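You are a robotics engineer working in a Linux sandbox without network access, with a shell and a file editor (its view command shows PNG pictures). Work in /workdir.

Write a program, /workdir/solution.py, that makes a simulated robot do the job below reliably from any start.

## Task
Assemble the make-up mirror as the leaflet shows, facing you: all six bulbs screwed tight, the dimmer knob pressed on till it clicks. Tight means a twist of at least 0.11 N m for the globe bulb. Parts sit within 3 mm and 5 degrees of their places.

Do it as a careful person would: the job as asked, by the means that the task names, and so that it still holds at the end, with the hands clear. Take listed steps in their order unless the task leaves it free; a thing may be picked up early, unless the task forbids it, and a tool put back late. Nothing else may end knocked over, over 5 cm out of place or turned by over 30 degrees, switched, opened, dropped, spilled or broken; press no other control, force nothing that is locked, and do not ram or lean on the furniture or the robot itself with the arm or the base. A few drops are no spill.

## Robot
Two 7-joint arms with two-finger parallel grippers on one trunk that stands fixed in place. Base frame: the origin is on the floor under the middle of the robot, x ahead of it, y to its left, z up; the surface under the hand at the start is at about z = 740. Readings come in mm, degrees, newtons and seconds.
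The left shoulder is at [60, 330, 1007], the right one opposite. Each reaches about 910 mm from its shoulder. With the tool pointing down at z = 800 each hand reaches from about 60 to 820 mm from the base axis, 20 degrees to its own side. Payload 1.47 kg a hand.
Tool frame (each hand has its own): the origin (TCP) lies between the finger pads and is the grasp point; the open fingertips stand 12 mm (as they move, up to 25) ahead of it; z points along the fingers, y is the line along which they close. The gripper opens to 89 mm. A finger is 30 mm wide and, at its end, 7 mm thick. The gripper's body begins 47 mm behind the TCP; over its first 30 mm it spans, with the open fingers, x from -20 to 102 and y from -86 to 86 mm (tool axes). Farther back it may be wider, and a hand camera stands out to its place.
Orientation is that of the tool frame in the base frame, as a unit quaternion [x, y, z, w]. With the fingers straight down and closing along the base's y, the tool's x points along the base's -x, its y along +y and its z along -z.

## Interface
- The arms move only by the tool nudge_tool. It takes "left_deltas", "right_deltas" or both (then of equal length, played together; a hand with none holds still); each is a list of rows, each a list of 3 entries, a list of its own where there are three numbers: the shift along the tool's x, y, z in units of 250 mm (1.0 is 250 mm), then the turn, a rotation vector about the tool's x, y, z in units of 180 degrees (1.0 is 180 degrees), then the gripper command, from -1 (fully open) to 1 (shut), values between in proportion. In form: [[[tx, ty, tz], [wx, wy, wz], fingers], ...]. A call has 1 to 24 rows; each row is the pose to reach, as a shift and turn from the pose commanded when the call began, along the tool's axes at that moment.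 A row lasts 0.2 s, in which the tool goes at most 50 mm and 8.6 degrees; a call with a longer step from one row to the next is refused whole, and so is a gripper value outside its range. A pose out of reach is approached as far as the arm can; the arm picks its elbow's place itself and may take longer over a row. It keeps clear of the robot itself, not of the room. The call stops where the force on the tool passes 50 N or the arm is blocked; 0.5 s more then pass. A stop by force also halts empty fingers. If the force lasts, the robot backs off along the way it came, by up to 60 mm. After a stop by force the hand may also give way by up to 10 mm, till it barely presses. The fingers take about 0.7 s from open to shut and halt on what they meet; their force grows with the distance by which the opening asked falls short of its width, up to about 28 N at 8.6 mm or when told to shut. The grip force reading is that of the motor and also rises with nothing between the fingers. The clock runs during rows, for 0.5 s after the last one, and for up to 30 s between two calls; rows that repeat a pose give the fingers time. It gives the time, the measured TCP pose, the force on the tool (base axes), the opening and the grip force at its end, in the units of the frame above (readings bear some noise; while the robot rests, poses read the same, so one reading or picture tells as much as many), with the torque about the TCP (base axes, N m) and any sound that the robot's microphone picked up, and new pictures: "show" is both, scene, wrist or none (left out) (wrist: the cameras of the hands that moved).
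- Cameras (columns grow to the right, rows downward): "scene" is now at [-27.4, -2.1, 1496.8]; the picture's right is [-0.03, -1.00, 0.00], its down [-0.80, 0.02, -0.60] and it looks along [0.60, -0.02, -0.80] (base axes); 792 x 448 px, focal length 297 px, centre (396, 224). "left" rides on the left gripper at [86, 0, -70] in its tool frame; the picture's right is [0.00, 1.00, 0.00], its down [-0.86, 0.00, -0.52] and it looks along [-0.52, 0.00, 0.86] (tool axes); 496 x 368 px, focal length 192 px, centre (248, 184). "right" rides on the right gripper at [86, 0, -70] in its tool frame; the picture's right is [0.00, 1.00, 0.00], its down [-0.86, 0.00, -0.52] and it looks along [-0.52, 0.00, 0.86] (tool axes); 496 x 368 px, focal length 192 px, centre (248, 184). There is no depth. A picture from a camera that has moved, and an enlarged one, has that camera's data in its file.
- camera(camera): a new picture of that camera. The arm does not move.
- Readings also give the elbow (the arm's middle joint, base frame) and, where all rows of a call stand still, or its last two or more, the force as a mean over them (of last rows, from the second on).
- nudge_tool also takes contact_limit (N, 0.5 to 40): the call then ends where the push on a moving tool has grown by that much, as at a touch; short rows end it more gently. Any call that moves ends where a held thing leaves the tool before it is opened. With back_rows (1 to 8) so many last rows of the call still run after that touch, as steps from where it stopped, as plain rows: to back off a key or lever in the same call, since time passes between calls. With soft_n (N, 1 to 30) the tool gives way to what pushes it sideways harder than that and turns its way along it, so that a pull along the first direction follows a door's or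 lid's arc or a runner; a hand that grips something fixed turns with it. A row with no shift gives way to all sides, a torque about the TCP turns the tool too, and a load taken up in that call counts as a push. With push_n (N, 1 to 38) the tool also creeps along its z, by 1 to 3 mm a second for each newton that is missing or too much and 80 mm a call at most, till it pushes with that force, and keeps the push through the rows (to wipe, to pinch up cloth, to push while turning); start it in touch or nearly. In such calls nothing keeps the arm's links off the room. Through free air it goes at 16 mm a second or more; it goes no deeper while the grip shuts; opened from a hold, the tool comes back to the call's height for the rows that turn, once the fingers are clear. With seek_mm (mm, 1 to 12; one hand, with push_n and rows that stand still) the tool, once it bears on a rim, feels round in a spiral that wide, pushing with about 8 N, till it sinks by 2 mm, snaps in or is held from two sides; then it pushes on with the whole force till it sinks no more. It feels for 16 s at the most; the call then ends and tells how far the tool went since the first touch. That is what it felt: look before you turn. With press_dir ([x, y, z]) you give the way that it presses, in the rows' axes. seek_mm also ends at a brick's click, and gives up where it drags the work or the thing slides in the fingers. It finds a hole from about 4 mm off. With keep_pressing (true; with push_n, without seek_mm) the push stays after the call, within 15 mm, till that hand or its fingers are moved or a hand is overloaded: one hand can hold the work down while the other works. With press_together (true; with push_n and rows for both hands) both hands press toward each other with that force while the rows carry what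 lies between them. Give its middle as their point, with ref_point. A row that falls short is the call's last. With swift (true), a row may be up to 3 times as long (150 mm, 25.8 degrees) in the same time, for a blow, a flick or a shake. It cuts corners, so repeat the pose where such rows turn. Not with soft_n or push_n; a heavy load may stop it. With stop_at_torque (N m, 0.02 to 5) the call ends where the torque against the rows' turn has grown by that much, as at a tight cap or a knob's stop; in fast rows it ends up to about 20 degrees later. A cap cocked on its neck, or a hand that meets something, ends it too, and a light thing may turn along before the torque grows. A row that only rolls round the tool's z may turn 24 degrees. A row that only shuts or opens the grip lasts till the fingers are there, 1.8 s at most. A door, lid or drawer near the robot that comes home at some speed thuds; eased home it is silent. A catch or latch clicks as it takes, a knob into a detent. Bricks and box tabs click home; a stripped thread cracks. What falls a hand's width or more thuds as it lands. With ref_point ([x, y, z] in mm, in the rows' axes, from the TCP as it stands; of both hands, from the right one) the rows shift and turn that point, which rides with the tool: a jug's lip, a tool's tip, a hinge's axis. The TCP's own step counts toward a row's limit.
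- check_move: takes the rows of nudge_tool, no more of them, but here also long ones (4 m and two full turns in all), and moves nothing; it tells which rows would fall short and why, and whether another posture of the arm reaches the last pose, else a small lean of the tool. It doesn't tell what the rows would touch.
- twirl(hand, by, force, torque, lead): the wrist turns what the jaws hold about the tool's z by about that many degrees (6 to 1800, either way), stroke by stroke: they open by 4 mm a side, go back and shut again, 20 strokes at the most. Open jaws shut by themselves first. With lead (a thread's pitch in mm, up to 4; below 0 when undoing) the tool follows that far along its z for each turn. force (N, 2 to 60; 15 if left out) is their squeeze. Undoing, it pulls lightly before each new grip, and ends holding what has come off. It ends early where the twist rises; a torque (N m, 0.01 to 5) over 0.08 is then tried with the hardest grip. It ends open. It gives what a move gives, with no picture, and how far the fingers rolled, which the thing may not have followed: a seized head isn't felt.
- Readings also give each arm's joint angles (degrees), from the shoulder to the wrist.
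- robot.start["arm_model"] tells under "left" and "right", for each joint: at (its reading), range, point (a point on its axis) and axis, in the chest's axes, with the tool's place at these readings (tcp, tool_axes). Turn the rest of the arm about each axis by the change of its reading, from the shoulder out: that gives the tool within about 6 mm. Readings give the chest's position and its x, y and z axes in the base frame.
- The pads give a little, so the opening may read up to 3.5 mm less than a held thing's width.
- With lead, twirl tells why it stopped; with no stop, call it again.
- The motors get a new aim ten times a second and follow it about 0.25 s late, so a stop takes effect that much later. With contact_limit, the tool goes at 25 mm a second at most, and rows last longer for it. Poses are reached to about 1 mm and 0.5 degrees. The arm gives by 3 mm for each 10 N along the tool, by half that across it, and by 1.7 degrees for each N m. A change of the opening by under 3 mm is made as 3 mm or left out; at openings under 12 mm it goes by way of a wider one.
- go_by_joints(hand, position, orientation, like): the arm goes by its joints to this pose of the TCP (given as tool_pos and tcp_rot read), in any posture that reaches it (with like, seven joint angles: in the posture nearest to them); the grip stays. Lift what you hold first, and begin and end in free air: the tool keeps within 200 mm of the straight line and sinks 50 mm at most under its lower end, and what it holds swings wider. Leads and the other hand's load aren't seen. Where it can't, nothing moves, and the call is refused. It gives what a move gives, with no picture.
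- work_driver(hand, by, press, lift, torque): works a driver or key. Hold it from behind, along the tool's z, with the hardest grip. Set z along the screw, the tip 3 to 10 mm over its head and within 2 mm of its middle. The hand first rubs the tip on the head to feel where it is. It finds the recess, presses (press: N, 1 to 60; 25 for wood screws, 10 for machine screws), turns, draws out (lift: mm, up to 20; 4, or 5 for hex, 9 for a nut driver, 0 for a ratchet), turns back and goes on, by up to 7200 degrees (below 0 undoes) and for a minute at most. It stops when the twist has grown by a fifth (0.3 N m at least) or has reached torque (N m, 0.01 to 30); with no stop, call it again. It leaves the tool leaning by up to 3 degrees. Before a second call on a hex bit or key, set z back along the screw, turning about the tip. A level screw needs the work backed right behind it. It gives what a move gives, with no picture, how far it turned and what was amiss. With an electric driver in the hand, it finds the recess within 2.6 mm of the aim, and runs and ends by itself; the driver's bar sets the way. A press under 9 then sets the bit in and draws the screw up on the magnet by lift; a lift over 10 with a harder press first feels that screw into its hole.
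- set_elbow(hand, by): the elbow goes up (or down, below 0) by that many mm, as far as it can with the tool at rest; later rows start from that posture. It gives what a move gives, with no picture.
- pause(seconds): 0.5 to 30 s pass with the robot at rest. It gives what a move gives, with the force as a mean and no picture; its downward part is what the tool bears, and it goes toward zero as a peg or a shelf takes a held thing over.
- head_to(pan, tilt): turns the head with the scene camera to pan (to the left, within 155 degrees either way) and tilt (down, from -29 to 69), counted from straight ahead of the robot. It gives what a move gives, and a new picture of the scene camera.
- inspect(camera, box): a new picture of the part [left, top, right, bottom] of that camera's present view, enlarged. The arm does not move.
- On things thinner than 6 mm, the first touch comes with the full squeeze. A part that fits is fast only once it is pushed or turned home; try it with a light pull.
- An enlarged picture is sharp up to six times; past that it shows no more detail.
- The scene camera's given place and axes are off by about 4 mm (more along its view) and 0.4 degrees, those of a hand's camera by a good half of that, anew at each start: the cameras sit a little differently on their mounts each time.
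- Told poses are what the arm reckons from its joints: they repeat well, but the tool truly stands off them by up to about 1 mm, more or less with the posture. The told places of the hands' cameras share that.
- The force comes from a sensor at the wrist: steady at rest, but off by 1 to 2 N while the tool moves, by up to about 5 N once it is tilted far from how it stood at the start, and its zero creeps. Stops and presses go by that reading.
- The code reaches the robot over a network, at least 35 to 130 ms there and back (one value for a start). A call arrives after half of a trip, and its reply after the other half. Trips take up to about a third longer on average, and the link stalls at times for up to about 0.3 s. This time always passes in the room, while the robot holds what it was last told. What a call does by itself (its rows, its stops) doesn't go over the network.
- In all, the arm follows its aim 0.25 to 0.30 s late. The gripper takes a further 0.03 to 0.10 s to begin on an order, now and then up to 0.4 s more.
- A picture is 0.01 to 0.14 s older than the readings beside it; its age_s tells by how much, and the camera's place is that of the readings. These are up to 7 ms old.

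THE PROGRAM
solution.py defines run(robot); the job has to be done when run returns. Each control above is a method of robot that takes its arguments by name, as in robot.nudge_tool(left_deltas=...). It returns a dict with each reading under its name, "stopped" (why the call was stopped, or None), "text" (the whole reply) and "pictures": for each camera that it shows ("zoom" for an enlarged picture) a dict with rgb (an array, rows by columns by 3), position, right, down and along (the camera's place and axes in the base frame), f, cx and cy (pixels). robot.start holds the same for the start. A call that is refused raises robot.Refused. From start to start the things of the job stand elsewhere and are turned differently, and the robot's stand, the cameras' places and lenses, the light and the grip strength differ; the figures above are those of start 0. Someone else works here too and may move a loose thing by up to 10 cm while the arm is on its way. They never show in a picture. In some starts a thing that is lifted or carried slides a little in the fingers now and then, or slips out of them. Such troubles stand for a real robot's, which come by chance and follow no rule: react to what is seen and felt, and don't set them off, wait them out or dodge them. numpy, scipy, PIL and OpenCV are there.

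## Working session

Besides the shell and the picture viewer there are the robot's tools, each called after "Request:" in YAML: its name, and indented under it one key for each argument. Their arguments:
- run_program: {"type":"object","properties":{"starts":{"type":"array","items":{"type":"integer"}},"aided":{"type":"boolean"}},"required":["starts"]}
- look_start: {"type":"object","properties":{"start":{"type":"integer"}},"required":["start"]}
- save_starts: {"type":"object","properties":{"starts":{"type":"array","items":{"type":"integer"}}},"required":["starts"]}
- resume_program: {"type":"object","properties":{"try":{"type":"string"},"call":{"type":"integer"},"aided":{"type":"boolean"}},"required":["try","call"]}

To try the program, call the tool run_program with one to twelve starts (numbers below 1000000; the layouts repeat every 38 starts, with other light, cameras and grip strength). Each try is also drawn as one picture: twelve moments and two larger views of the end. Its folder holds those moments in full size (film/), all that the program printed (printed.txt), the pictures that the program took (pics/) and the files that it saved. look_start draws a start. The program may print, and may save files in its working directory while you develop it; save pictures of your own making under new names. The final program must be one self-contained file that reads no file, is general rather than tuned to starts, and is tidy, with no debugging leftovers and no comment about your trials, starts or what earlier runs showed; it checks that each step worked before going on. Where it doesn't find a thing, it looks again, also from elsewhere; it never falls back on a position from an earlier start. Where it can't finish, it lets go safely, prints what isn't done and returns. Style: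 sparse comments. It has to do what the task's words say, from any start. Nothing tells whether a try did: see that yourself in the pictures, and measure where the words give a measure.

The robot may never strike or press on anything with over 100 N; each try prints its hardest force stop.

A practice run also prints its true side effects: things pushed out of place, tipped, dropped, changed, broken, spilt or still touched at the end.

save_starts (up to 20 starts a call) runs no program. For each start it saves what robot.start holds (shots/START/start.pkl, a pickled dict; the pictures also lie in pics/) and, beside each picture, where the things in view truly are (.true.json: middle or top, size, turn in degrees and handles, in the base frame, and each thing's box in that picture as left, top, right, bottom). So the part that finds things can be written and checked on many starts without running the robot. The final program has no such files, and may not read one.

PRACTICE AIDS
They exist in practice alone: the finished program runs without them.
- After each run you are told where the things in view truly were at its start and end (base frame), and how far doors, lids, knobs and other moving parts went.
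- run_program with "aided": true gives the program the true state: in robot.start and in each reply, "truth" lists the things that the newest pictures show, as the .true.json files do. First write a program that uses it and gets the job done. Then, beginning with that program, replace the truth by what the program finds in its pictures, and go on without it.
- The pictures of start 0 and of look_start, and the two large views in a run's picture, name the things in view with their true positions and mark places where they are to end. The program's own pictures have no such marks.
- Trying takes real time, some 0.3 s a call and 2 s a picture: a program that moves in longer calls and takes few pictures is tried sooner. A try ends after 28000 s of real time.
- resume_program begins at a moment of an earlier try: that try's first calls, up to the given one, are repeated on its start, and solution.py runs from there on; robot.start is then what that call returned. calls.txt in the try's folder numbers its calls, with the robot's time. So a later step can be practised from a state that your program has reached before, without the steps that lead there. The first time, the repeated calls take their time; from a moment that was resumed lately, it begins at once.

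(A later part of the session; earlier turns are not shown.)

```bash
cd /workdir && sed -n 270,395p src/b_arm.py
```

```text
        self.rows([np.eye(4)])
        return self.opening

    # -- planned moves

    def rate(self, paths, misses, skip, width):
        """A cost in seconds for how cramped each joint path is."""
        cost = np.full(len(paths), np.inf)
        margin = self.chain.margin(paths).min(1)
        pace = np.degrees(np.abs(np.diff(paths, axis=1)).max((1, 2), initial=0))
        ok = (misses < .5) & (margin > 3) & (pace < 25)
        if ok.any():
            arm, hand = self.gaps(paths[ok], skip, width)
            arm = arm.min(1)
            flipped = np.maximum(0, np.abs(paths[ok, -1, 4]) - 1.7) + np.maximum(0, .3 - paths[ok, -1, 5])
            flipped += 3 * np.maximum(0, paths[ok, :, 3].max(1) - 2.6)
            cost[ok] = (np.maximum(0, 18 - margin[ok]) ** 2 * .04 + np.maximum(0, 60 - arm) ** 2 * .004
                        + np.maximum(0, pace[ok] - 10) * .4 + 2.5 * flipped
                        + np.where((arm < 13) | (hand[:, 0] < 2), np.inf, 0))
        return cost

    def postures(self, poses, skip=(), width=None, count=48):
        """Postures at the first pose from which the arm can follow the rest, with costs."""
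        rng = np.random.default_rng(count + self.job.setbacks)
        seeds = np.radians(rng.uniform([-110, -50, -150, 40, -170, -60, -170], [110, 90, 150, 150, 170, 150, 170], (count, 7)))
        seeds[:count // 4] = self.joints + rng.normal(0, .3, (count // 4, 7))
        q = self.chain.solve(poses[0], seeds)
        if not len(q):
            return q, np.zeros(0)
        cost = self.rate(*self.chain.follow(q, between(poses, 30, 8)), skip, width)
        return q[np.isfinite(cost)], cost[np.isfinite(cost)]

    def passable(self, a, b, skip):
        """Whether going by the joints from postures a to b stays well clear."""
        s = np.linspace(0, 1, int(np.clip(np.abs(b - a).max() / .12, 8, 30)))
        paths = a[:, None] + (b - a)[:, None] * s[:, None]
        p = self.chain.forward(paths.reshape(-1, 7))[0][:, :3, 3].reshape(len(a), -1, 3)
        line = p[:, :1] + (p[:, -1:] - p[:, :1]) * s[:, None]
        ok = (norm(p - line).max(1) < 170) & (p[..., 2].min(1) > p[:, [0, -1], 2].min(1) - 35)
        if ok.any():
            gone = norm(np.diff(p[ok], axis=1, prepend=p[ok, :1])).cumsum(1) / 4
            clear = np.ones(ok.sum(), bool)
            for gap in self.gaps(paths[ok], skip):
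                need = np.minimum(30, np.minimum(gap[:, :1] + gone, gap[:, -1:] + gone[:, -1:] - gone) - 4)
                clear &= (gap >= need).all(1)
            ok[ok] = clear
        return ok

    def route(self, goals, costs, skip=()):
        """Grows two trees of free moves till they meet: gives the cost, the goal's index and the postures to go by."""
        def seconds(a, b):
            return 1 + np.degrees(np.abs(a - b).max(-1)) / 50

        rng = np.random.default_rng(1 + self.job.setbacks)
        trees, tried = ([(0, 0, [self.joints])], [(c, i, [q]) for i, (c, q) in enumerate(zip(costs, goals))]), set()
        for _ in range(9):
            tips = [np.array([way[-1] for _, _, way in tree]) for tree in trees]
            total = np.add.outer(*[[c for c, _, _ in tree] for tree in trees]) + seconds(tips[0][:, None], tips[1])
            pairs = [p for p in zip(*np.unravel_index(np.argsort(total, None), total.shape)) if p not in tried][:60]
            tried.update(pairs)
            for a, b in (np.transpose(pairs[n:n + 12]) for n in range(0, len(pairs), 12)):
                for k in np.flatnonzero(self.passable(tips[0][a], tips[1][b], skip)):
                    return total[a[k], b[k]], trees[1][b[k]][1], trees[0][a[k]][2][1:] + trees[1][b[k]][2][::-1]
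            for tree, own, others in zip(trees, tips, tips[::-1]):
                parents, aims = rng.integers(len(own), size=150), others[rng.integers(len(others), size=150)]
                q = own[parents] + (aims - own[parents]) * rng.uniform(0, .6, (150, 1))
                q += rng.normal(0, 1, q.shape) * rng.choice([.12, .25, .5], (150, 1))
                sound = (self.chain.margin(q) > 6) & (q[:, 5] > np.minimum(.2, own[parents, 5] - .2))
                gap = np.where(sound, np.minimum(*self.gaps(q, skip)), 0)
                keep = np.flatnonzero(gap > 45)[:40]
                for k in keep[self.passable(own[parents[keep]], q[keep], skip)][:16] if len(keep) else ():
                    cost, index, way = tree[parents[k]]
                    tree.append((cost + seconds(way[-1], q[k]), index, way + [q[k]]))
        return np.inf, 0, None

    def straight(self, poses, skip, width):
        """The cost of going on to these poses along straight lines from where the arm is."""
        lead = between([self.pose, poses[0]], 30, 8)
        path, miss = self.chain.follow(self.joints[None], lead + between(poses, 30, 8))
        gap = self.gaps(path[0, :len(lead) + 1], skip)[1]
        if gap.min() < min(20, gap[0] - 3, gap[-1] - 3):
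            return np.inf
        return self.rate(path[:, 1:], miss, skip, width)[0] + .17 * len(lead)

    def plan(self, options, skip=(), width=None, enough=3):
        """Picks among (cost, poses), shunning where it has just failed: gives the index and the postures to go by, if any."""
        options = [(cost + 8 * sum(alike(poses[0], T) for T in self.vain), poses) for cost, poses in options]
        order = sorted((i for i, o in enumerate(options) if np.isfinite(o[0])), key=lambda i: options[i][0])
        order = order[:30] + order[30::1 + len(order) // 50]
        for count in (48, 200):
            goals, choice, usable = [], (np.inf, 0, []), 0
            for i in order:
                base, poses = options[i]
                if usable >= enough and base > min(choice[0], *(g[0] + 2 for g in goals)) - 1 or usable >= 4 * enough:
                    break
                q, cost = self.postures(poses, skip, width, count)
                if len(q):
                    cost, far = base + cost, np.degrees(np.abs(q - self.joints).max(1)) / 50
                    goals += [(cost[k], i, q[k], far[k]) for k in np.argsort(cost + far)[:4]]
                    choice, usable = min(choice, (base + self.straight(poses, skip, width), i, [])), usable + 1
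            goals = sorted((g for g in goals if g[0] + g[3] + 1 < choice[0]), key=lambda g: g[0] + g[3])[:8]
            if goals:
                cost, k, way = self.route([g[2] for g in goals], [g[0] for g in goals], skip)
                choice = (cost, goals[k][1], way) if cost < choice[0] else choice
            if np.isfinite(choice[0]):
                return choice[1:]
        raise Cramped(f'the {self.side} arm finds no way there')

    def reach(self, options, skip=(), width=None, step=45):
        """Goes to the first pose of the best option and gives that option's index."""
        for _ in range(3):
            index, way = self.plan(options, skip, width)
            if self.go(way):
                if not way or width not in (None, self.width):
                    self.move(options[index][1][0], step=step, width=width, settle=1)
                return index
        raise Trouble(f'the {self.side} arm does not keep to its way')

    def go(self, way):
        """Goes by the joints through these postures, in short legs; tells whether the arm kept to them."""
        for goal in way:
            poses = self.chain.forward(np.linspace(self.joints, goal, 9))[0]
            swing, way_on = norm(rotvec(inv(poses[:-1]) @ poses[1:])).sum(), norm(np.diff(poses[:, :3, 3], axis=0)).sum()
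            legs = 1 + int(max(np.degrees(np.abs(goal - self.joints).max()) / 40, swing / 36, way_on / 200))
            for q in np.linspace(self.joints, goal, legs + 1)[1:]:
                T, centres = self.chain.links(q)
```

```bash
cd /workdir && cat src/d_parts.py src/e_find.py
```

```text
# ---------------------------------------------------------------- the parts

BOARD_TOP, HOLDER_TOP, FRAME_REST = TABLE + 8, TABLE + 21, TABLE + 41
TABLE_HALF, TABLE_DEPTH = 615, 820

# The frame's origin is the middle of its plate: x across, y up, z out of its face.
SOCKETS = np.array([(x, y, 25.) for y in (90, 0, -90) for x in (-74, 74)])
TONGUE_END = np.array([0, -182., 0])
# The foot's origin is under its middle: x to its right, y to its back.
SLOT, RING, SHAFT = np.array([0, 29, 54.]), np.array([-60, -18.2, 20]), np.array([66, -22, 20.])
SEATS = {'knob': shift(SHAFT + 19 * Z), 'dish': shift(RING + 26 * Z), 'frame': pose((0, 29, 204), np.array([X, Z, -Y]).T)}
# A board's origin is the middle of its floor; y points to the side with the holders.
HOLDERS = np.array([(x, 30, 13.) for x in (-75, -15, 45)])
# A bulb's origin is the centre of its globe; z points to its base.
GLOBE, BULB_TIP = 20., 41.

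SHAPES = {
    'bulb': [(shift(0, 0, 0), (0, 0, 0), GLOBE), (shift(0, 0, 19), (0, 0, 0), 10.5), (shift(0, 0, 31), (0, 0, 4), 7)],
    'knob': [(shift(0, 0, -9), (13, 9), 0)],
    'dish': [(shift(0, 0, -13), (28, 13), 0)],
    'foot': [(shift(0, 0, 10), (100, 57.5, 10), 0), (shift(SLOT - 17 * Z), (33, 17, 17), 0),
             (shift(RING + 2.5 * Z), (25, 2.5), 0), (shift(SHAFT + 7 * Z), (3, 7), 0)],
    'frame': [(shift(0, 0, 0), (98, 120, 9), 0), (shift(0, -151, 0), (23, 31, 9), 0)]
    + [(shift(s - 8 * Z), (11, 8), 0) for s in SOCKETS],
    'rest': [(shift(0, -35, -35), (95, 155, 6), 0)] + [(shift(0, y, -21), (88, 13, 12), 0) for y in (95, -92)],
    'board': [(shift(0, 0, -2.5), (110, 75, 5.5), 0)],
    'holder': [(shift(0, 0, -6.5), (13.7, 6.5), 0)],
    'leaflet': [(turn(Y, 20) @ shift(15, 0, 142), (15, 212, 142), 0), (shift(145, 0, 130), (55, 212, 135), 0)],
}


def socket_outline(eye, n=16):
    return drum(eye, np.zeros(3), 11.05, 13.7, GOLD, n)


def mouth_outline(eye):
    """A socket seen from close by."""
    near = unit(eye * [1, 1, 0])
    lip, floor = ring(-1.4 * Z, 7.4, GOLD, 24, -1), ring(-14.4 * Z, 7.4, GOLD, 24, -1)
    return np.vstack([drum(eye, -.4 * Z, 11.5, 13.6, GOLD, 32), ring(np.zeros(3), 8.7, ANY, 24),
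                      lip[lip[:, :3] @ near > 4], floor[floor[:, :3] @ near < -4]])


def collar_outline(out):
    """What is seen of a socket past a bulb whose globe stands so far out."""
    def outline(eye):
        rows = np.vstack([drum(eye, -.4 * Z, 11.5, 13.6, GOLD, 40), ring(np.zeros(3), 8.7, ANY, 32)])
        return rows[~behind_bulb(out * Z + rows[:, :3] * [1, 1, -1], out * Z + eye * [1, 1, -1], .8)]
    return outline


def frame_outline(eye, n=16):
    return np.vstack([socket_outline(eye - s, n) + np.r_[s, np.zeros(9)] for s in SOCKETS])


def foot_outline(eye):
    dots = [ring(SHAFT + 18.5 * heading(210 - 40 * k), .5 + .18 * k, SHADE, 4) for k in range(3, 7)]
    return np.vstack([oblong(SLOT, (32.8, 16.9), GOLD, 6), oblong(SLOT, (23.6, 9.7), SHADE, 5),
                      hoop(eye, RING + 2.8 * Z, 22.5, 2.3, GOLD, 16), block(eye, (0, 0, 10), (100, 57.5, 10), PALE, 12, 3)]
                     + dots * int(norm(eye) < 400))


def knob_outline(eye):
    rim = ring(-2.2 * Z, 13, np.add(GOLD, (.6, 0, 0)), 32)
    return np.vstack([rim] + [ring(np.zeros(3), 11.6, ANY, 16)] * int(norm(eye) < 400))


def chamfer_outline(eye):
    """The knob seen from close by, over any ground."""
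    rim = ring(-2.2 * Z, 13, ANY, 24)
    return np.vstack([rim[(rim[:, 6:9] + .6 * Z) @ unit(eye) > .2], ring(np.zeros(3), 11.6, ANY, 32)])


def dish_outline(eye):
    return np.vstack([drum(eye, np.zeros(3), 28, 16, PINK, 32), ring(np.zeros(3), 24.2, ANY, 16)])


def tongue_outline(eye):
    return np.vstack([line((23 * s, -182, 9), (23 * s, -122, 9), s * X, PALE, 8) for s in (1, -1)]
                     + [line((-23, -182, 9), (23, -182, 9), -Y, PALE, 6)])


def holder_outline(eye):
    return np.vstack([ring(np.zeros(3), 7.7, SHADE, 20), ring(np.zeros(3), 13.7, ANY, 20)])


def board_outline(eye):
    return block(eye, (0, 0, -2.5), (110, 75, 5.5), DARK, 14)


def rest_outline(eye):
    return block(eye, (0, -35, -35.5), (95, 155, 5.5), DARK, 40)


def table_outline(eye):
    return oblong(np.array([TABLE_DEPTH / 2, 0, 0]), (TABLE_DEPTH / 2, TABLE_HALF), WOOD, 30)


def leaflet_outline(eye):
    return np.vstack([line((0, -210, 0), (0, 210, 0), -X, PALE, 24)] +
                     [line((0, 210 * s, 0), (22, 210 * s, 60), s * Y, PALE, 5) for s in (1, -1)])


def globe_outline(eye):
    return ball(eye, GLOBE, PALE)


def limb_outline(eye):
    """A globe seen from close by, where its shaded parts may be darker than the ground."""
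    return ball(eye, GLOBE, ANY, 48)


def lamps_outline(eye):
    """The six globes of the finished frame, about the end of its tongue."""
    rows = [ball(eye - centre, GLOBE, ANY) + np.r_[centre, np.zeros(9)] for centre in SOCKETS - TONGUE_END + 27.5 * Z]
    return np.vstack([edges[edges[:, 8] > -.3] for edges in rows])


def behind_bulb(points, eye, margin):
    way = points[:, None] + unit(eye - points[:, None]) * np.arange(1, 60, 1.5)[:, None]
    body = np.interp(way[..., 2], [15, 16, 21, 26.4, 26.5, 39, 42, 43], [0, 12, 9.5, 9, 6.4, 6.4, 0, -1])
    return ((norm(way) < GLOBE + margin / 2) | (norm(way[..., :2]) < body + margin)).any(1)


def bulb_outline(eye):
    near = unit(eye * [1, 1, 0] + 1e-6)
    side, rows = np.cross(Z, near), []
    for r0, h0, r1, h1, kind, n in ((12, 16, 9.5, 21, PALE, 3), (9.5, 21, 9, 26.5, PALE, 4), (6.4, 27, 6.4, 37, ANY, 5)):
        cos = (r0 - (r0 - r1) / (h1 - h0) * (eye[2] - h0)) / (eye @ near)
        for out in [cos * near + s * np.sqrt(1 - cos ** 2) * side for s in (1, -1) if abs(cos) < .9]:
            rows.append(line(r0 * out + h0 * Z, r1 * out + h1 * Z, out, kind, n))
    rim, joint, steep = ring(26.5 * Z, 9, PALE, 32), ring(26.5 * Z, 6.4, PALE, 20, -1), unit(eye - 26.5 * Z)[2]
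    front, back = rim[rim[:, :3] @ near > 1], rim[rim[:, :3] @ near < -1]
    front[:, 6:9] = Z + front[:, 6:9] * (steep < 0)
    rows += [front] * int(steep < .75) + [back] * int(.1 < steep < .75)
    rows += [joint[(joint[:, :3] @ near > 1) | (steep > .97)]] * int(steep > .5)
    dome = ball(eye - 35.6 * Z, 6.8, ANY, 24) + np.r_[35.6 * Z, np.zeros(9)]
    rows = np.vstack([ball(eye, GLOBE, PALE, 40), *rows, dome[dome[:, 2] > 35.5]])
    return rows[~behind_bulb(rows[:, :3], eye, -.3) & ((rows[:, 2] < 15.5) | (norm(rows[:, :3]) > GLOBE + .1))]


def held_outline(eye):
    """A bulb seen past its globe."""
    near, rows = unit(eye * [1, 1, 0]), []
    for radius, height, least, most in ((8.95, 26.5, .5, 2), (6.05, 39.45, .5, 2), (6.75, 38.2, -.1, .5)):
        rim = ring(height * Z, radius, ANY, 40)
        rows.append(rim[(rim[:, 6:9] @ near > least) & (rim[:, 6:9] @ near < most)])
    rows = np.vstack(rows)
    return np.vstack([limb_outline(eye), rows[~behind_bulb(rows[:, :3], eye, -2)]])


# ---------------------------------------------------------------- finding things

def best(found):
    return max(found, key=lambda f: f[0], default=(0, None))


def spun(point, yaws, anchor=(0, 0, 0)):
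    return [shift(point) @ turn(Z, yaw) @ shift(np.negative(anchor)) for yaw in yaws]


def within(T, half, points):
    return (np.abs(apply(inv(T), points)[..., :2]) < half).all(-1)


def level(point, z):
    return np.array([point[0], point[1], z])


def settle(picture, outline, T, yaw=2):
    """Refines the pose of something that stands level at a known height."""
    return fit([picture], outline, T, (5, 5, .3, .05, .05, yaw), 4)


def find_table(picture):
    """The middle of the table's front edge."""
    point = np.array([280, 0, TABLE])
    for way in (Y, X, Y):
        point = max((point + s * way for s in range(-260, 261, 3)), key=lambda p: evidence(picture, table_outline, shift(p)))
    return point


def find_cloth(picture, centre, reach):
    """Boxes round large pink heaps."""
    points, layers, seen = picture.from_above(level(centre, TABLE + 20), reach, 8)
    pink = layers @ np.float32(PINK)
    count, labels = cv2.connectedComponents(((pink > np.median(pink[seen]) + .45) & seen).astype('u1'))
    heaps = [points[labels == i] for i in range(1, count) if (labels == i).sum() > 130]
    return [(shift((h.min(0) + h.max(0)) / 2), (*np.ptp(h, axis=0)[:2] / 2, 50), 0) for h in heaps]


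def find_frame(picture, centre, reach, askew=False):
    spots = blobs(picture, GOLD, 9, level(centre, FRAME_REST + 19), reach + 120, 20)
    layout, guesses = SOCKETS * [1, 1, 0], []
    for a in spots:
        for b in spots[np.abs(norm(spots - a) - 90) < 8]:
            yaw = np.degrees(np.arctan2(*(a - b)[1::-1])) - 90
            for socket in layout[:4]:
                T = spun(level(a, FRAME_REST), [yaw], socket)[0]
                misses = norm(apply(T, layout)[:, None, :2] - spots[:, :2]).min(1)
                guesses.append((np.exp(-(misses / 10) ** 2).sum(), T))
    score, T = best(match(picture, frame_outline, [T @ turn(Z, a) for a in (-2, 0, 2)], 8)
                    for _, T in sorted(guesses, key=lambda g: -g[0])[:6])
    if T is None:
        return score, T
    T = settle(picture, frame_outline, T)[1]
    if askew and score < .7:
        poses = [T @ twist((0, 0, sink, a, b, c)) for sink in (0, -20) for a in (-8, 0, 8) for b in (-9, 0, 9) for c in range(-9, 10, 3)]
        tries = sorted((match(picture, frame_outline, [P], 12) for P in poses), key=lambda f: -f[0])[:4]
        share, A = best(fit([picture], frame_outline, P, (8, 8, 15, 5, 5, 3), 8) for _, P in tries)
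        score, T = best([(score + .05, T), (match(picture, frame_outline, [A], 2)[0], A)])
    return score, best((match(picture, tongue_outline, [F], 2)[0], F) for F in (T, T @ turn(Z, 180)))[1]


def find_rest(picture, frame, near):
    """Finds the frame's rest near a pose, by the edges that the frame leaves in view."""
    for span in (30, 6):
        rows, eye = rest_outline(picture.eye(near)), picture.eye(frame)
        points = apply(inv(frame) @ near, rows[:, :3])
        crossing = points + (eye - points) * (points[:, 2:] / (points[:, 2:] - eye[2]))
        rows = rows[~within(np.eye(4), (101, 123), crossing) & ~within(shift(0, -151, 0), (28, 36), crossing)]
        near = match(picture, lambda eye: rows, [near @ turn(Z, a) for a in range(-6, 7)], span)[1]
    return settle(picture, lambda eye: rows, near)


def find_foot(picture, centre, reach, free):
    spots = [p for p in blobs(picture, GOLD, 20, level(centre, TABLE + 42), reach + 30, 12) if free(p)][:4]
    score, T = best(match(picture, foot_outline, spun(p, range(0, 360, 10), SLOT - 12 * Z), 16, 4) for p in spots)
    if T is None:
        return score, T
    score, T = match(picture, foot_outline, [T @ turn(Z, a) for a in range(-8, 9, 2)], 8)
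    return score, settle(picture, foot_outline, T)[1]


def find_boards(picture, centre, reach, free):
    found = []
    for p in [p for p in blobs(picture, DARK, 60, level(centre, BOARD_TOP), reach, 12) if free(p)][:5]:
        score, T = match(picture, board_outline, spun(p, range(-90, 90, 6)), 60, 6)
        for span, cell in ((45, 3), (8, 2)):
            score, T = match(picture, board_outline, [T @ turn(Z, a) for a in range(-4, 5, 2)], span, cell)
        if score > .52:
            found.append((score, settle(picture, board_outline, T)[1]))
    return distinct(found, 140)[:2]


def holders_on(picture, board):
    """The three holders' mouths, whichever way round the board lies."""
    def score(places):
        return sum(match(picture, holder_outline, [shift(p)], 2, 1)[0] for p in places)
    return max((apply(board, HOLDERS * [a, b, 1]) for a in (1, -1) for b in (1, -1)), key=score)


def find_leaflet(picture, centre, reach):
    score, T = best(match(picture, leaflet_outline, spun(level(centre, TABLE) + (x, y, 0), range(-24, 25, 4)), 48, 8)
                    for x in range(0, reach, 100) for y in range(-reach, reach + 1, 100))
    return match(picture, leaflet_outline, [T @ turn(Z, a) for a in range(-4, 5)], 16)


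def find_round(picture, outline, kind, radius, top, centre, reach, free):
    spots = [p for p in blobs(picture, kind, radius, level(centre, top - 3), reach, 16) if free(p)][:6]
    cell = min(2, 3 / picture.scale(centre))
    return best(match(picture, outline, [shift(level(p, top))], .7 * radius, cell) for p in spots)


def find_globes(picture, centre, reach, free):
    spots = [p for p in blobs(picture, PALE, GLOBE, level(centre, TABLE + 27), reach, 60) if free(p)]
    eye = picture.pose[:3, 3]
    found = [match(picture, globe_outline, [shift(p + unit(eye - p) * d) for d in (0, -8, 10, 22)], 14) for p in spots]
    return distinct([f for f in found if f[0] > .4], 30)


def distinct(found, apart):
    kept = []
    for score, T in sorted(found, key=lambda f: -f[0]):
        if all(norm(T[:3, 3] - K[:3, 3]) > apart for _, K in kept):
            kept.append((score, T))
    return kept


def bulb_at(centre, axis):
    return pointing(centre, axis, np.cross(axis, (.1, .2, 1)))


def fit_globe(picture, centre):
    """Refines a globe's place: (share of its outline that fits, centre)."""
    view = pointing(centre, centre - picture.pose[:3, 3], X + .3 * Y)
    share, T = fit([picture], globe_outline, view, (4, 4, 15, 0, 0, 0), 3.5)
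    return share, T[:3, 3]


def fit_bulb(picture, T):
    return fit([picture], bulb_outline, T, (2, 2, 2, 6, 6, 0), 2.5)


def leans(T, step, n):
    return [T @ twist((0, 0, 0, a * step, b * step, 0)) for a in range(-n, n + 1) for b in range(-n, n + 1)]


def find_base(picture, centre, floor):
    """How a bulb lies whose globe has this centre: (whether the picture leaves no doubt, pose)."""
    poses = [bulb_at(centre, heading(a) * np.sin(t) - Z * np.cos(t)) for t in np.radians([180, 165, 148, 130, 115, 100, 85, 70, 54, 36, 18, 0])
             for a in np.linspace(0, 360, int(1 + 40 * np.sin(t)), endpoint=False) if centre[2] - 35 * np.cos(t) > floor + 2]
    found = []
    for _, tip in distinct([(evidence(picture, bulb_outline, B, 2.5), B @ shift(40 * Z)) for B in poses], 9)[:8]:
        share, B = fit_bulb(picture, max(leans(tip @ shift(-40 * Z), 3, 2), key=lambda B: evidence(picture, bulb_outline, B)))
        found.append(((share - .55) * len(bulb_outline(picture.eye(B))) + .3 * evidence(picture, bulb_outline, B), B))
    score, B = best(found)
    rival = best(f for f in found if angle(f[1][:3, 2], B[:3, 2]) > 14)[0]
    return score > max(rival + 4, 15) and angle(picture.eye(B), Z) < 135, B


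def fit_limb(picture, T, reach=12):
    """Finds a globe that lies close before the camera; its turn stays."""
    view = pointing(T[:3, 3], T[:3, 3] - picture.pose[:3, 3], picture.pose[:3, 0])
    axis = T[:3, 2] @ view[:3, :3]

    def outline(eye):
        rows = ball(eye, GLOBE, ANY, 64)
        return rows[rows[:, 6:9] @ axis < .75]

    guesses = [view] + [match(picture, outline, [view @ shift(0, 0, d)], reach, .7)[1] for d in range(-reach, reach + 1, 3)]
    share, view = max((fit([picture], outline, guess, (2, 2, 4, 0, 0, 0), 1.2) for guess in guesses),
                      key=lambda f: f[0] - .012 * norm(f[1][:3, 3] - T[:3, 3]))
    return share, pose(view[:3, 3], T[:3, :3])


def fit_carried(picture, T):
    """Finds a bulb that is held from the side."""
    share, T = fit_limb(picture, T)
    return share, fit([picture], lambda eye: bulb_outline(eye) * (np.arange(12) < 9), T, (.2, .2, .2, 6, 6, 0), 2.5)[1]


def fit_held(picture, T):
    """Finds a bulb that is held end on."""
    T = fit_limb(picture, T)[1]
    tips = distinct([(evidence(picture, held_outline, L), L @ shift(40 * Z)) for L in leans(T, 1.5, 8)], 2.5)[:4]
    found = [fit([picture], held_outline, L, (1, 1, 1, 3, 3, 0), 1) for L in [T] + [tip @ shift(-40 * Z) for _, tip in tips]]
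    return max(found, key=lambda f: f[0] - .004 * angle(f[1][:3, 2], T[:3, 2]))


def fit_collar(picture, B):
    """Finds the socket that a bulb points into: (share of it that fits, how far the globe stands out)."""
    def collar(out):
        return B @ shift(0, 0, out) @ turn(X, 180)
    out = max(np.arange(25, 47, .5), key=lambda out: match(picture, collar_outline(out), [collar(out)], 1, .5)[0])
    M = match(picture, collar_outline(out), [collar(out)], 2, .5)[1]
    share, M = fit([picture], collar_outline(out), M, (1, 1, 2, 0, 0, 0), 1.2)
    return share, apply(inv(B), picture.on_plane(picture.project(M[:3, 3]), B[:3, 3], B[:3, 0]))[2]


def pointer_yaw(picture, T):
    """The knob's pose, turned so that its y runs along the dark pointer."""
    along, across = np.linspace(4.5, 10, 12), np.linspace(-2.2, 2.2, 23)
    T = min((T @ turn(Z, yaw) for yaw in range(0, 360, 3)),
            key=lambda K: picture.at(picture.project(apply(K, np.outer(along, Y))))[..., 0].sum())
    light = picture.at(picture.project(apply(T, along[:, None, None] * Y + across[:, None] * X)), True).sum(-1)
    dark = np.maximum(0, (light[:, [0, -1]].min(1) + light.min(1))[:, None] / 2 - light) + 1e-6
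    slope = np.polyfit(along, dark @ across / dark.sum(1), 1)[0]
    return T @ turn(Z, -np.degrees(np.clip(slope, -.15, .15)))


def fit_foot(picture, T):
    return settle(picture, foot_outline, T)


def fit_dish(picture, T):
    return fit([picture], dish_outline, T, (3, 3, 1.5, 3, 3, 0), 4)


def fit_knob(picture, T):
    guesses = T, match(picture, chamfer_outline, [T], 9, .6)[1]
    share, T = best(fit([picture], chamfer_outline, guess, (3, 3, 1, 1.5, 1.5, 0), 1.5) for guess in guesses)
    return share, pointer_yaw(picture, T)
```

```bash
cd /workdir && cat src/f_bench.py
```

```text
# ---------------------------------------------------------------- the bench

ROUND = {'knob': (knob_outline, np.add(GOLD, (.4, 0, 0)), 13, 18), 'dish': (dish_outline, PINK, 28, 26)}


def leaning(point, tilt, toward, roll):
    """A pose at a point whose z points down, leaning toward a heading."""
    return shift(point) @ turn(Z, toward) @ turn(Y, 180 - tilt) @ turn(Z, roll)


class Bench:
    """The robot at its table: what stands where, and the ways to look, take and put."""

    def __init__(self, robot):
        self.robot, self.state = robot, robot.start
        self.room = Room({'mast': [(shift(-80, 0, 1100), (90, 70, 500), 0)],
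                          'behind': [(shift(-768, 0, 1000), (500, 2000, 2000), 0)],
                          'table': [(shift(0, 0, TABLE - 500), (2000, 2000, 500), 0)]})
        self.left, self.right = self.arms = Arm(self, 'left'), Arm(self, 'right')
        self.left.other, self.right.other = self.right, self.left
        self.scene, self.table, self.calibrated = None, None, False
        self.places, self.fitted, self.seen = {}, set(), set()
        self.count = self.setbacks = self.in_a_row = self.snaps = 0

    def call(self, name, **arguments):
        self.state = {**self.state, **getattr(self.robot, name)(**arguments)}
        self.snaps += 'heard: snap' in self.state['text']
        return self.state

    def note(self, name, T):
        self.places[name] = T
        self.room.things[name] = [(T @ S, half, r) for S, half, r in SHAPES[name.split()[0]]]
        for part in self.fitted & set(SEATS) if name == 'foot' else ():
            self.note(part, T @ SEATS[part])

    def add(self, kind, T):
        self.count += 1
        self.note(f'{kind} {self.count}', T)
        return f'{kind} {self.count}'

    def forget(self, *names):
        for name in names:
            self.places.pop(name, None)
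            self.room.things.pop(name, None)

    def loose(self, kind):
        return [name for name in self.places if name.startswith(kind) and name not in self.fitted]

    def missing(self, kind):
        return sum(name.startswith(kind) for name in self.places) < (6 if kind == 'bulb' else 1)

    def spot(self, name):
        return self.places[name][:3, 3]

    @property
    def bearer(self):
        """The arm that holds the frame, if any."""
        return next((arm for arm in self.arms if arm.held == 'frame'), None)

    def arms_by(self, point):
        return self.arms if point[1] > self.table[1] else self.arms[::-1]

    def free(self, point, *names):
        """Whether a point lies over the table and not over the large things."""
        areas = {'frame': (shift(0, 0, 0), (96, 118)), 'foot': (shift(0, 0, 0), (98, 55)), 'leaflet': (shift(300, 0, 0), (305, 240))}
        return (abs(point[1] - self.table[1]) < TABLE_HALF - 15 and point[0] > self.table[0] - 40 and
                not any(within(self.places[n] @ S, half, point) for n, (S, half) in areas.items()
                        if n in self.places and n not in names and self.places[n][2, 2] > .9))

    def screened(self, picture, point):
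        """Whether the dish or the standing frame, which mirrors things, lies on the camera's line of sight to a point."""
        way = point + unit(picture.pose[:3, 3] - point) * np.arange(-30, 600, 5)[:, None]
        screens = [('dish', (0, 0, -13), (18, 18, 18))] + [('frame', (0, 0, 30), (100, 122, 45))] * ('frame' in self.fitted)
        return any((np.abs(apply(inv(self.places[name]), way) - middle) < half).all(1).any()
                   for name, middle, half in screens if name in self.places)

    def floor(self, point):
        on_board = any(within(self.places[name], (110, 75), point) for name in self.loose('board'))
        return BOARD_TOP if on_board else TABLE

    # -- the scene camera

    def find_walls(self):
        self.call('head_to', pan=0, tilt=52)
        self.scene = Camera(self, 'scene', lambda: np.eye(4))
        self.table = find_table(Picture(self.scene.lens, self.scene))
        x, y = self.table[:2]
        self.room.things['walls'] = [(shift(0, y - TABLE_HALF - 485, 1000), (2000, 500, 2000), 0),
                                     (shift(x + TABLE_DEPTH + 470, 0, 1000), (500, 2000, 2000), 0),
                                     (shift(x + 660, y + TABLE_HALF + 485, 1000), (500, 500, 2000), 0)]

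    def survey(self):
        """Draws both arms back and notes everything that isn't fitted yet."""
        for arm in self.arms:
            arm.park()
        centre, reach = self.table + (330, 0, 0), 700
        picture = self.scene.overview([self.table + (x, y, 0) for x in (-30, 680) for y in (-570, 570)])
        if 'leaflet' not in self.places:
            self.room.things['cloth'] = find_cloth(picture, centre, reach)
            score, T = find_leaflet(picture, centre, 400)
            if score > .6:
                self.note('leaflet', T)
        if 'frame' not in self.fitted and not self.bearer:
            self.note_frame(picture, centre, reach)
        self.note_foot(picture, centre, reach)
        self.note_boards(picture, centre, reach)
        if 'dish' in self.fitted and 'foot' in self.places and match(picture, dish_outline, [self.places['dish']], 4)[0] < .25:
            self.fitted.remove('dish')
        for name in ROUND:
            if name not in self.fitted and not self.note_round(name, picture, centre, reach):
                self.forget(name)
        self.note_globes(picture, centre, reach)

    def note_frame(self, picture, centre, reach):
        """Finds the lying frame and, if it has shifted, its rest."""
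        score, T = find_frame(picture, centre, reach, self.calibrated)
        if score < .5:
            return self.forget('frame')
        self.note('frame', T)
        rest = self.places.get('rest', T)
        if norm((T - rest)[:3, 3]) > 2.5:
            share, found = best(find_rest(picture, T, near) for near in (rest, flat(*T[:2, 3], FRAME_REST, yaw_of(T))))
            rest = found if share > .6 else rest
        self.note('rest', rest)

    def note_foot(self, picture, centre, reach):
        """Finds the foot, unless it still stands where it was put."""
        if 'foot' in self.fitted or 'frame' in self.fitted:
            share, T = fit_foot(picture, self.places['foot'])
            if share > .4 and norm(T[:3, 3] - self.spot('foot')) < 4:
                return
        if 'frame' in self.fitted:
            score, T = match(picture, foot_outline, [self.places['foot'] @ turn(Z, a) for a in range(-30, 31, 3)], 120, 4)
            share, T = fit_foot(picture, T)
            return self.note('foot', T) if share > .4 else None
        self.fitted.discard('foot')
        score, T = find_foot(picture, centre, reach, lambda p: self.free(p, 'foot'))
        self.note('foot', T) if score > .5 else self.forget('foot')

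    def note_boards(self, picture, centre, reach):
        rest = self.places.get('rest', shift(0, 0, 0)) @ shift(0, -35, 0)
        for _, T in find_boards(picture, centre, reach, lambda p: self.free(p) and not within(rest, (105, 165), p)):
            known = [name for name in self.loose('board') if norm(self.spot(name) - T[:3, 3]) < 150]
            if known:
                self.move_board(known[0], T @ turn(Z, 180 * (T[:3, 0] @ self.places[known[0]][:3, 0] < 0)))
            elif len(self.loose('board')) < 2:
                self.add('board', T)
                for mouth in holders_on(picture, T):
                    self.add('holder', shift(mouth))

    def holders_of(self, board):
        """A board's holders, with their places on it."""
        T = self.places[board]
        return {name: apply(inv(T), self.spot(name)) for name in self.loose('holder') if within(T, (110, 75), self.spot(name))}

    def move_board(self, board, T):
        for name, mouth in self.holders_of(board).items():
            self.note(name, shift(apply(T, mouth)))
        self.note(board, T)

    def note_round(self, name, picture, centre, reach):
        outline, kind, radius, height = ROUND[name]
        score, T = find_round(picture, outline, kind, radius, BOARD_TOP + height, centre, reach, self.free)
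        if score < .6:
            return False
        T = shift(picture.on_plane(picture.project(T[:3, 3]), (self.floor(T[:3, 3]) + height) * Z))
        self.note(name, settle(picture, outline, T, 0)[1])
        return True

    def note_globes(self, picture, centre, reach):
        """Notes the bulbs in view, and keeps those that may be hidden while any are missing."""
        known = [self.places[name] for name in self.loose('bulb')]
        self.forget(*self.loose('bulb'))
        for score, T in find_globes(picture, centre, reach, self.free):
            point = T[:3, 3]
            if self.screened(picture, point) or score < .75 and fit_globe(self.scene.look(point, 30), point)[0] < .5:
                continue
            standing = picture.on_plane(picture.project(point), (BOARD_TOP + BULB_TIP) * Z)
            if all(norm((standing - self.spot(h))[:2]) > 12 for h in self.loose('holder')):
                standing = picture.on_plane(picture.project(point), (self.floor(point) + GLOBE) * Z)
            self.add('bulb', bulb_at(standing, -Z))
        for T in known:
            if self.missing('bulb') and all(norm(self.spot(name) - T[:3, 3]) > 35 for name in self.loose('bulb')):
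                self.add('bulb', T)

    # -- the hand cameras

    def calibrate(self, arm):
        """Finds how a hand's camera sits, from three views of the frame with the wrist rolled."""
        F = self.places['frame']
        middle = apply(F, 25 * Z)
        toward = yaw_of(pointing(middle, Z, middle - arm.chain.points[1]))
        views = [(tilt / 10, [leaning(middle, tilt, toward, roll + sense * d) @ shift(0, 0, -215) for d in (0, 100, 200)])
                 for tilt in (0, 15, 30) for roll in range(0, 360, 60) for sense in (1, -1)]
        views = [(cost + arm.strain(poses[0]), poses) for cost, poses in views]
        pictures = []
        first, second, _ = views[arm.reach(views)][1]
        for _ in range(3):
            if pictures:
                arm.roll(rotvec(inv(first) @ second)[2])
            pictures.append(arm.camera.look(apply(F, SOCKETS), 35))
        score, F = find_frame(pictures[0], middle, 110)
        arm.camera.mount = np.zeros(6)
        share = 0
        if score > .4:
            share, F = fit(pictures, frame_outline, F, (8, 8, .3, .1, .1, 2), 8, mount=(2.5, 2.5, 5, .25, .25, .25))
        if share < .65:
            arm.camera.mount = np.zeros(6)
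            raise Trouble(f'the {arm.side} camera does not see the frame well')
        self.note('frame', F)

    def hover(self, arm, point, distance=250, away=None):
        """Brings the hand's camera over a point."""
        toward = yaw_of(pointing(point, Z, point - arm.chain.points[1])) if away is None else away
        views = [(tilt / 12, leaning(point, tilt, toward, roll) @ shift(0, 0, -distance) @ inv(arm.camera.offset))
                 for tilt in ((0, 15, 30) if away is None else (20, 30)) for roll in range(0, 360, 30)]
        arm.reach([(cost + arm.strain(T), [T]) for cost, T in views], width=89)

    def look_round(self, arm, point, away=None, reach=125):
        """Looks down on a point and notes anew the loose things near it."""
        self.hover(arm, point, away=away)
        picture = arm.camera.look(point, reach + 25)
        for name in self.loose('board'):
            if norm(self.spot(name) - point) < reach + 110:
                self.check_board(arm, name, picture)
        for name in ROUND:
            if name in self.loose(name) and norm(self.spot(name) - point) < reach:
                self.note_round(name, picture, self.spot(name), 110)
        known = {name: self.places[name] for name in self.loose('bulb')}
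        self.forget(*[name for name, T in known.items() if norm((T[:3, 3] - point)[:2]) < reach - 30])
        for score, T in find_globes(picture, point, reach, self.free):
            share, centre = fit_globe(picture, T[:3, 3])
            if share < .5 or not -6 < centre[2] - TABLE - GLOBE < 60 or self.screened(picture, centre):
                continue
            close = arm.camera.look(centre, 48)
            centre = fit_globe(close, centre)[1]
            sure, T = (True, bulb_at(centre, -Z)) if self.holder_under(centre) else find_base(close, centre, self.floor(centre))
            same = [name for name, K in known.items() if norm(K[:3, 3] - centre) < 30]
            name = same[0] if same else self.add('bulb', T)
            self.note(name, known[name] if name in self.seen and not sure else T)
            self.seen |= {name} if sure else set()
        return picture

    def check_board(self, arm, name, picture):
        """Follows a board, with its holders, to where a picture shows it past the fingers and the things on it."""
        T, fingers = self.places[name], hand_balls(arm.opening)
        eye, fingers = picture.eye(T), fingers[fingers[:, 2] > -70]
        rows = np.vstack([board_outline(eye)] + [holder_outline(eye - m) + np.r_[m, np.zeros(9)] for m in self.holders_of(name).values()])
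        covers = [(apply(arm.pose, ball[:3]), ball[3]) for ball in fingers]
        covers += [(self.spot(thing), radius) for kind, radius in (('bulb', GLOBE), ('knob', 15), ('dish', 32)) for thing in self.loose(kind)]
        for centre, radius in covers:
            sight, edges = apply(inv(T), centre) - eye, rows[:, :3] - eye
            rows = rows[norm(unit(edges) - unit(sight)) > radius / norm(sight) + 4 / norm(edges)]
        if len(picture.trace(rows, T)[0]) < 25:
            return
        for span, enough in ((10, .55), (45, .9)):
            guesses = T, match(picture, lambda eye: rows, [T @ turn(Z, a) for a in range(-3, 4)], span)[1]
            share, found = max((settle(picture, lambda eye: rows, guess) for guess in guesses),
                               key=lambda f: f[0] - .2 * norm(f[1][:3, 3] - T[:3, 3]) / span)
            if share > enough:
                return self.move_board(name, found)

    def holder_under(self, centre):
        near = [h for h in self.loose('holder') if norm((self.spot(h) + (BULB_TIP - 13) * Z - centre) / (13, 13, 6)) < 1]
        return near[0] if near else None

    # -- taking and putting

    def roomy(self, poses, width, skip=(), up=(14, 30, 50)):
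        """The least gap that the hand keeps on its ways to each of these poses: along its z, and from above."""
        poses = np.asarray(poses)
        lanes = [poses @ shift(0, 0, -back) for back in (0, 12, 25, 45, 70)] + [shift(0, 0, z) @ poses for z in up]
        gaps = np.full(len(poses), 200.)
        for lane in lanes:
            gaps[gaps > 0] = np.minimum(gaps[gaps > 0], self.room.hand_clearance(lane[gaps > 0], hand_balls(width), skip))
        return gaps

    def grip_room(self, poses, size, name):
        """The least gap that the hand keeps as it comes to a thing and shuts on it."""
        return np.minimum(self.roomy(poses, size + 11), self.room.hand_clearance(poses, hand_balls(size), (name,)))

    def hidden(self, arm, poses, name):
        """Whether something stands between a thing and the hand's camera in each of these poses."""
        eyes = (poses @ arm.camera.offset)[:, :3, 3]
        sights = self.spot(name) + (eyes - self.spot(name))[:, None] * np.linspace(.1, .6, 9)[:, None]
        return self.room.clearance(sights, 0, (name, 'table', *self.loose('board'), *self.loose('holder'), *self.fitted & set(SEATS))) < 9

    def take(self, arm, name, grasps, size, refit, view=48, square=False, spare=.5):
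        """Grips a thing by the best of (cost, grasp in its own frame, poses it is to pass); gives that one's index."""
        width, T = size + 11, self.places[name]
        poses = T @ np.array([grasp[1] for grasp in grasps])
        gaps, blind = self.grip_room(poses, size, name), self.hidden(arm, poses @ shift(0, 0, -70), name)
        costs = arm.strain(poses) + np.where(gaps > spare, np.maximum(0, 4 - gaps), np.inf) + 5 * blind
        index = arm.reach([(c + cost, [P @ shift(0, 0, -70), P] + [S @ G for S in then or [shift(0, 0, 55) @ T]])
                           for c, P, (cost, G, then) in zip(costs, poses, grasps)], width=width)
        share, found = refit(arm.camera.look(T[:3, 3], view), T)
        if blind[index] and share < .6:
            found = T
        elif share < .45 or norm(found[:3, 3] - T[:3, 3]) > 14:
            self.seen.discard(name)
            raise Moved(f'the {name.split()[0]} is not where it was')
        self.note(name, found)
        moved = found @ inv(T)
        P = (moved if square else shift(found[:3, 3] - T[:3, 3]) @ turn(Z, rotvec(moved)[2], T[:3, 3])) @ poses[index]
        arm.move(P @ shift(0, 0, -32))
        if arm.move(P, step=5, settle=1, contact_limit=5):
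            if norm((P - arm.pose)[:3, 3]) > 4:
                raise Trouble(f'the fingers met something by the {name.split()[0]}')
            arm.move(shift(0, 0, 1.5) @ arm.pose, settle=1)
        if abs(arm.grip(0) - size + 1.5) > 4:
            arm.grip(width)
            raise Trouble(f'the fingers missed the {name.split()[0]}')
        arm.held, arm.grasp, arm.source = name, inv(found) @ arm.pose, found
        self.forget(name)
        return index

    def lift(self, arm):
        """Lifts the held thing, at first slanting away from what overhangs it."""
        def way(aside):
            return [shift(aside + up * Z) @ arm.pose for up in (13, 55)]

        def gap(aside):
            return min(0, self.room.hand_clearance(between([arm.pose, *way(aside)], 5, 8)[1:], arm.balls()).min())

        asides = [0 * Z] + [14 * spoke for spoke in spokes(8) if not self.holder_under(arm.load[:3, 3])]
        arm.move(*way(max(asides, key=lambda aside: gap(aside) - norm(aside) / 7)), step=20, settle=1)

    def check_hold(self, arm, size, refit):
        """Looks how the held thing sits in the fingers."""
        share, T = refit(arm.camera.look(arm.load[:3, 3], size / 2 + 28), arm.load)
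        if abs(arm.opening - size + 1.5) > 5:
            raise Slipped(f'the {arm.held.split()[0]} left the fingers')
        if share > .45:
            arm.grasp = inv(T) @ arm.pose
        if share > .7 and arm.held.startswith('bulb'):
            self.centre(arm)

    def centre(self, arm):
        """Trims the camera's mount by a held globe, which lies midway between the fingers."""
        off = .7 * np.clip(inv(arm.grasp)[1, 3], -1, 1)
        arm.camera.mount = arm.camera.mount + off * np.array([-1.62, 0, 0, 0, .31, 0])
        arm.grasp = arm.grasp @ shift(0, off, 0)

    def release(self, arm, width, back=65):
        name, T = arm.held, arm.load
        arm.grip(width)
        arm.held = None
        self.note(name, T)
        arm.move(arm.pose @ shift(0, 0, -back), step=25)
```

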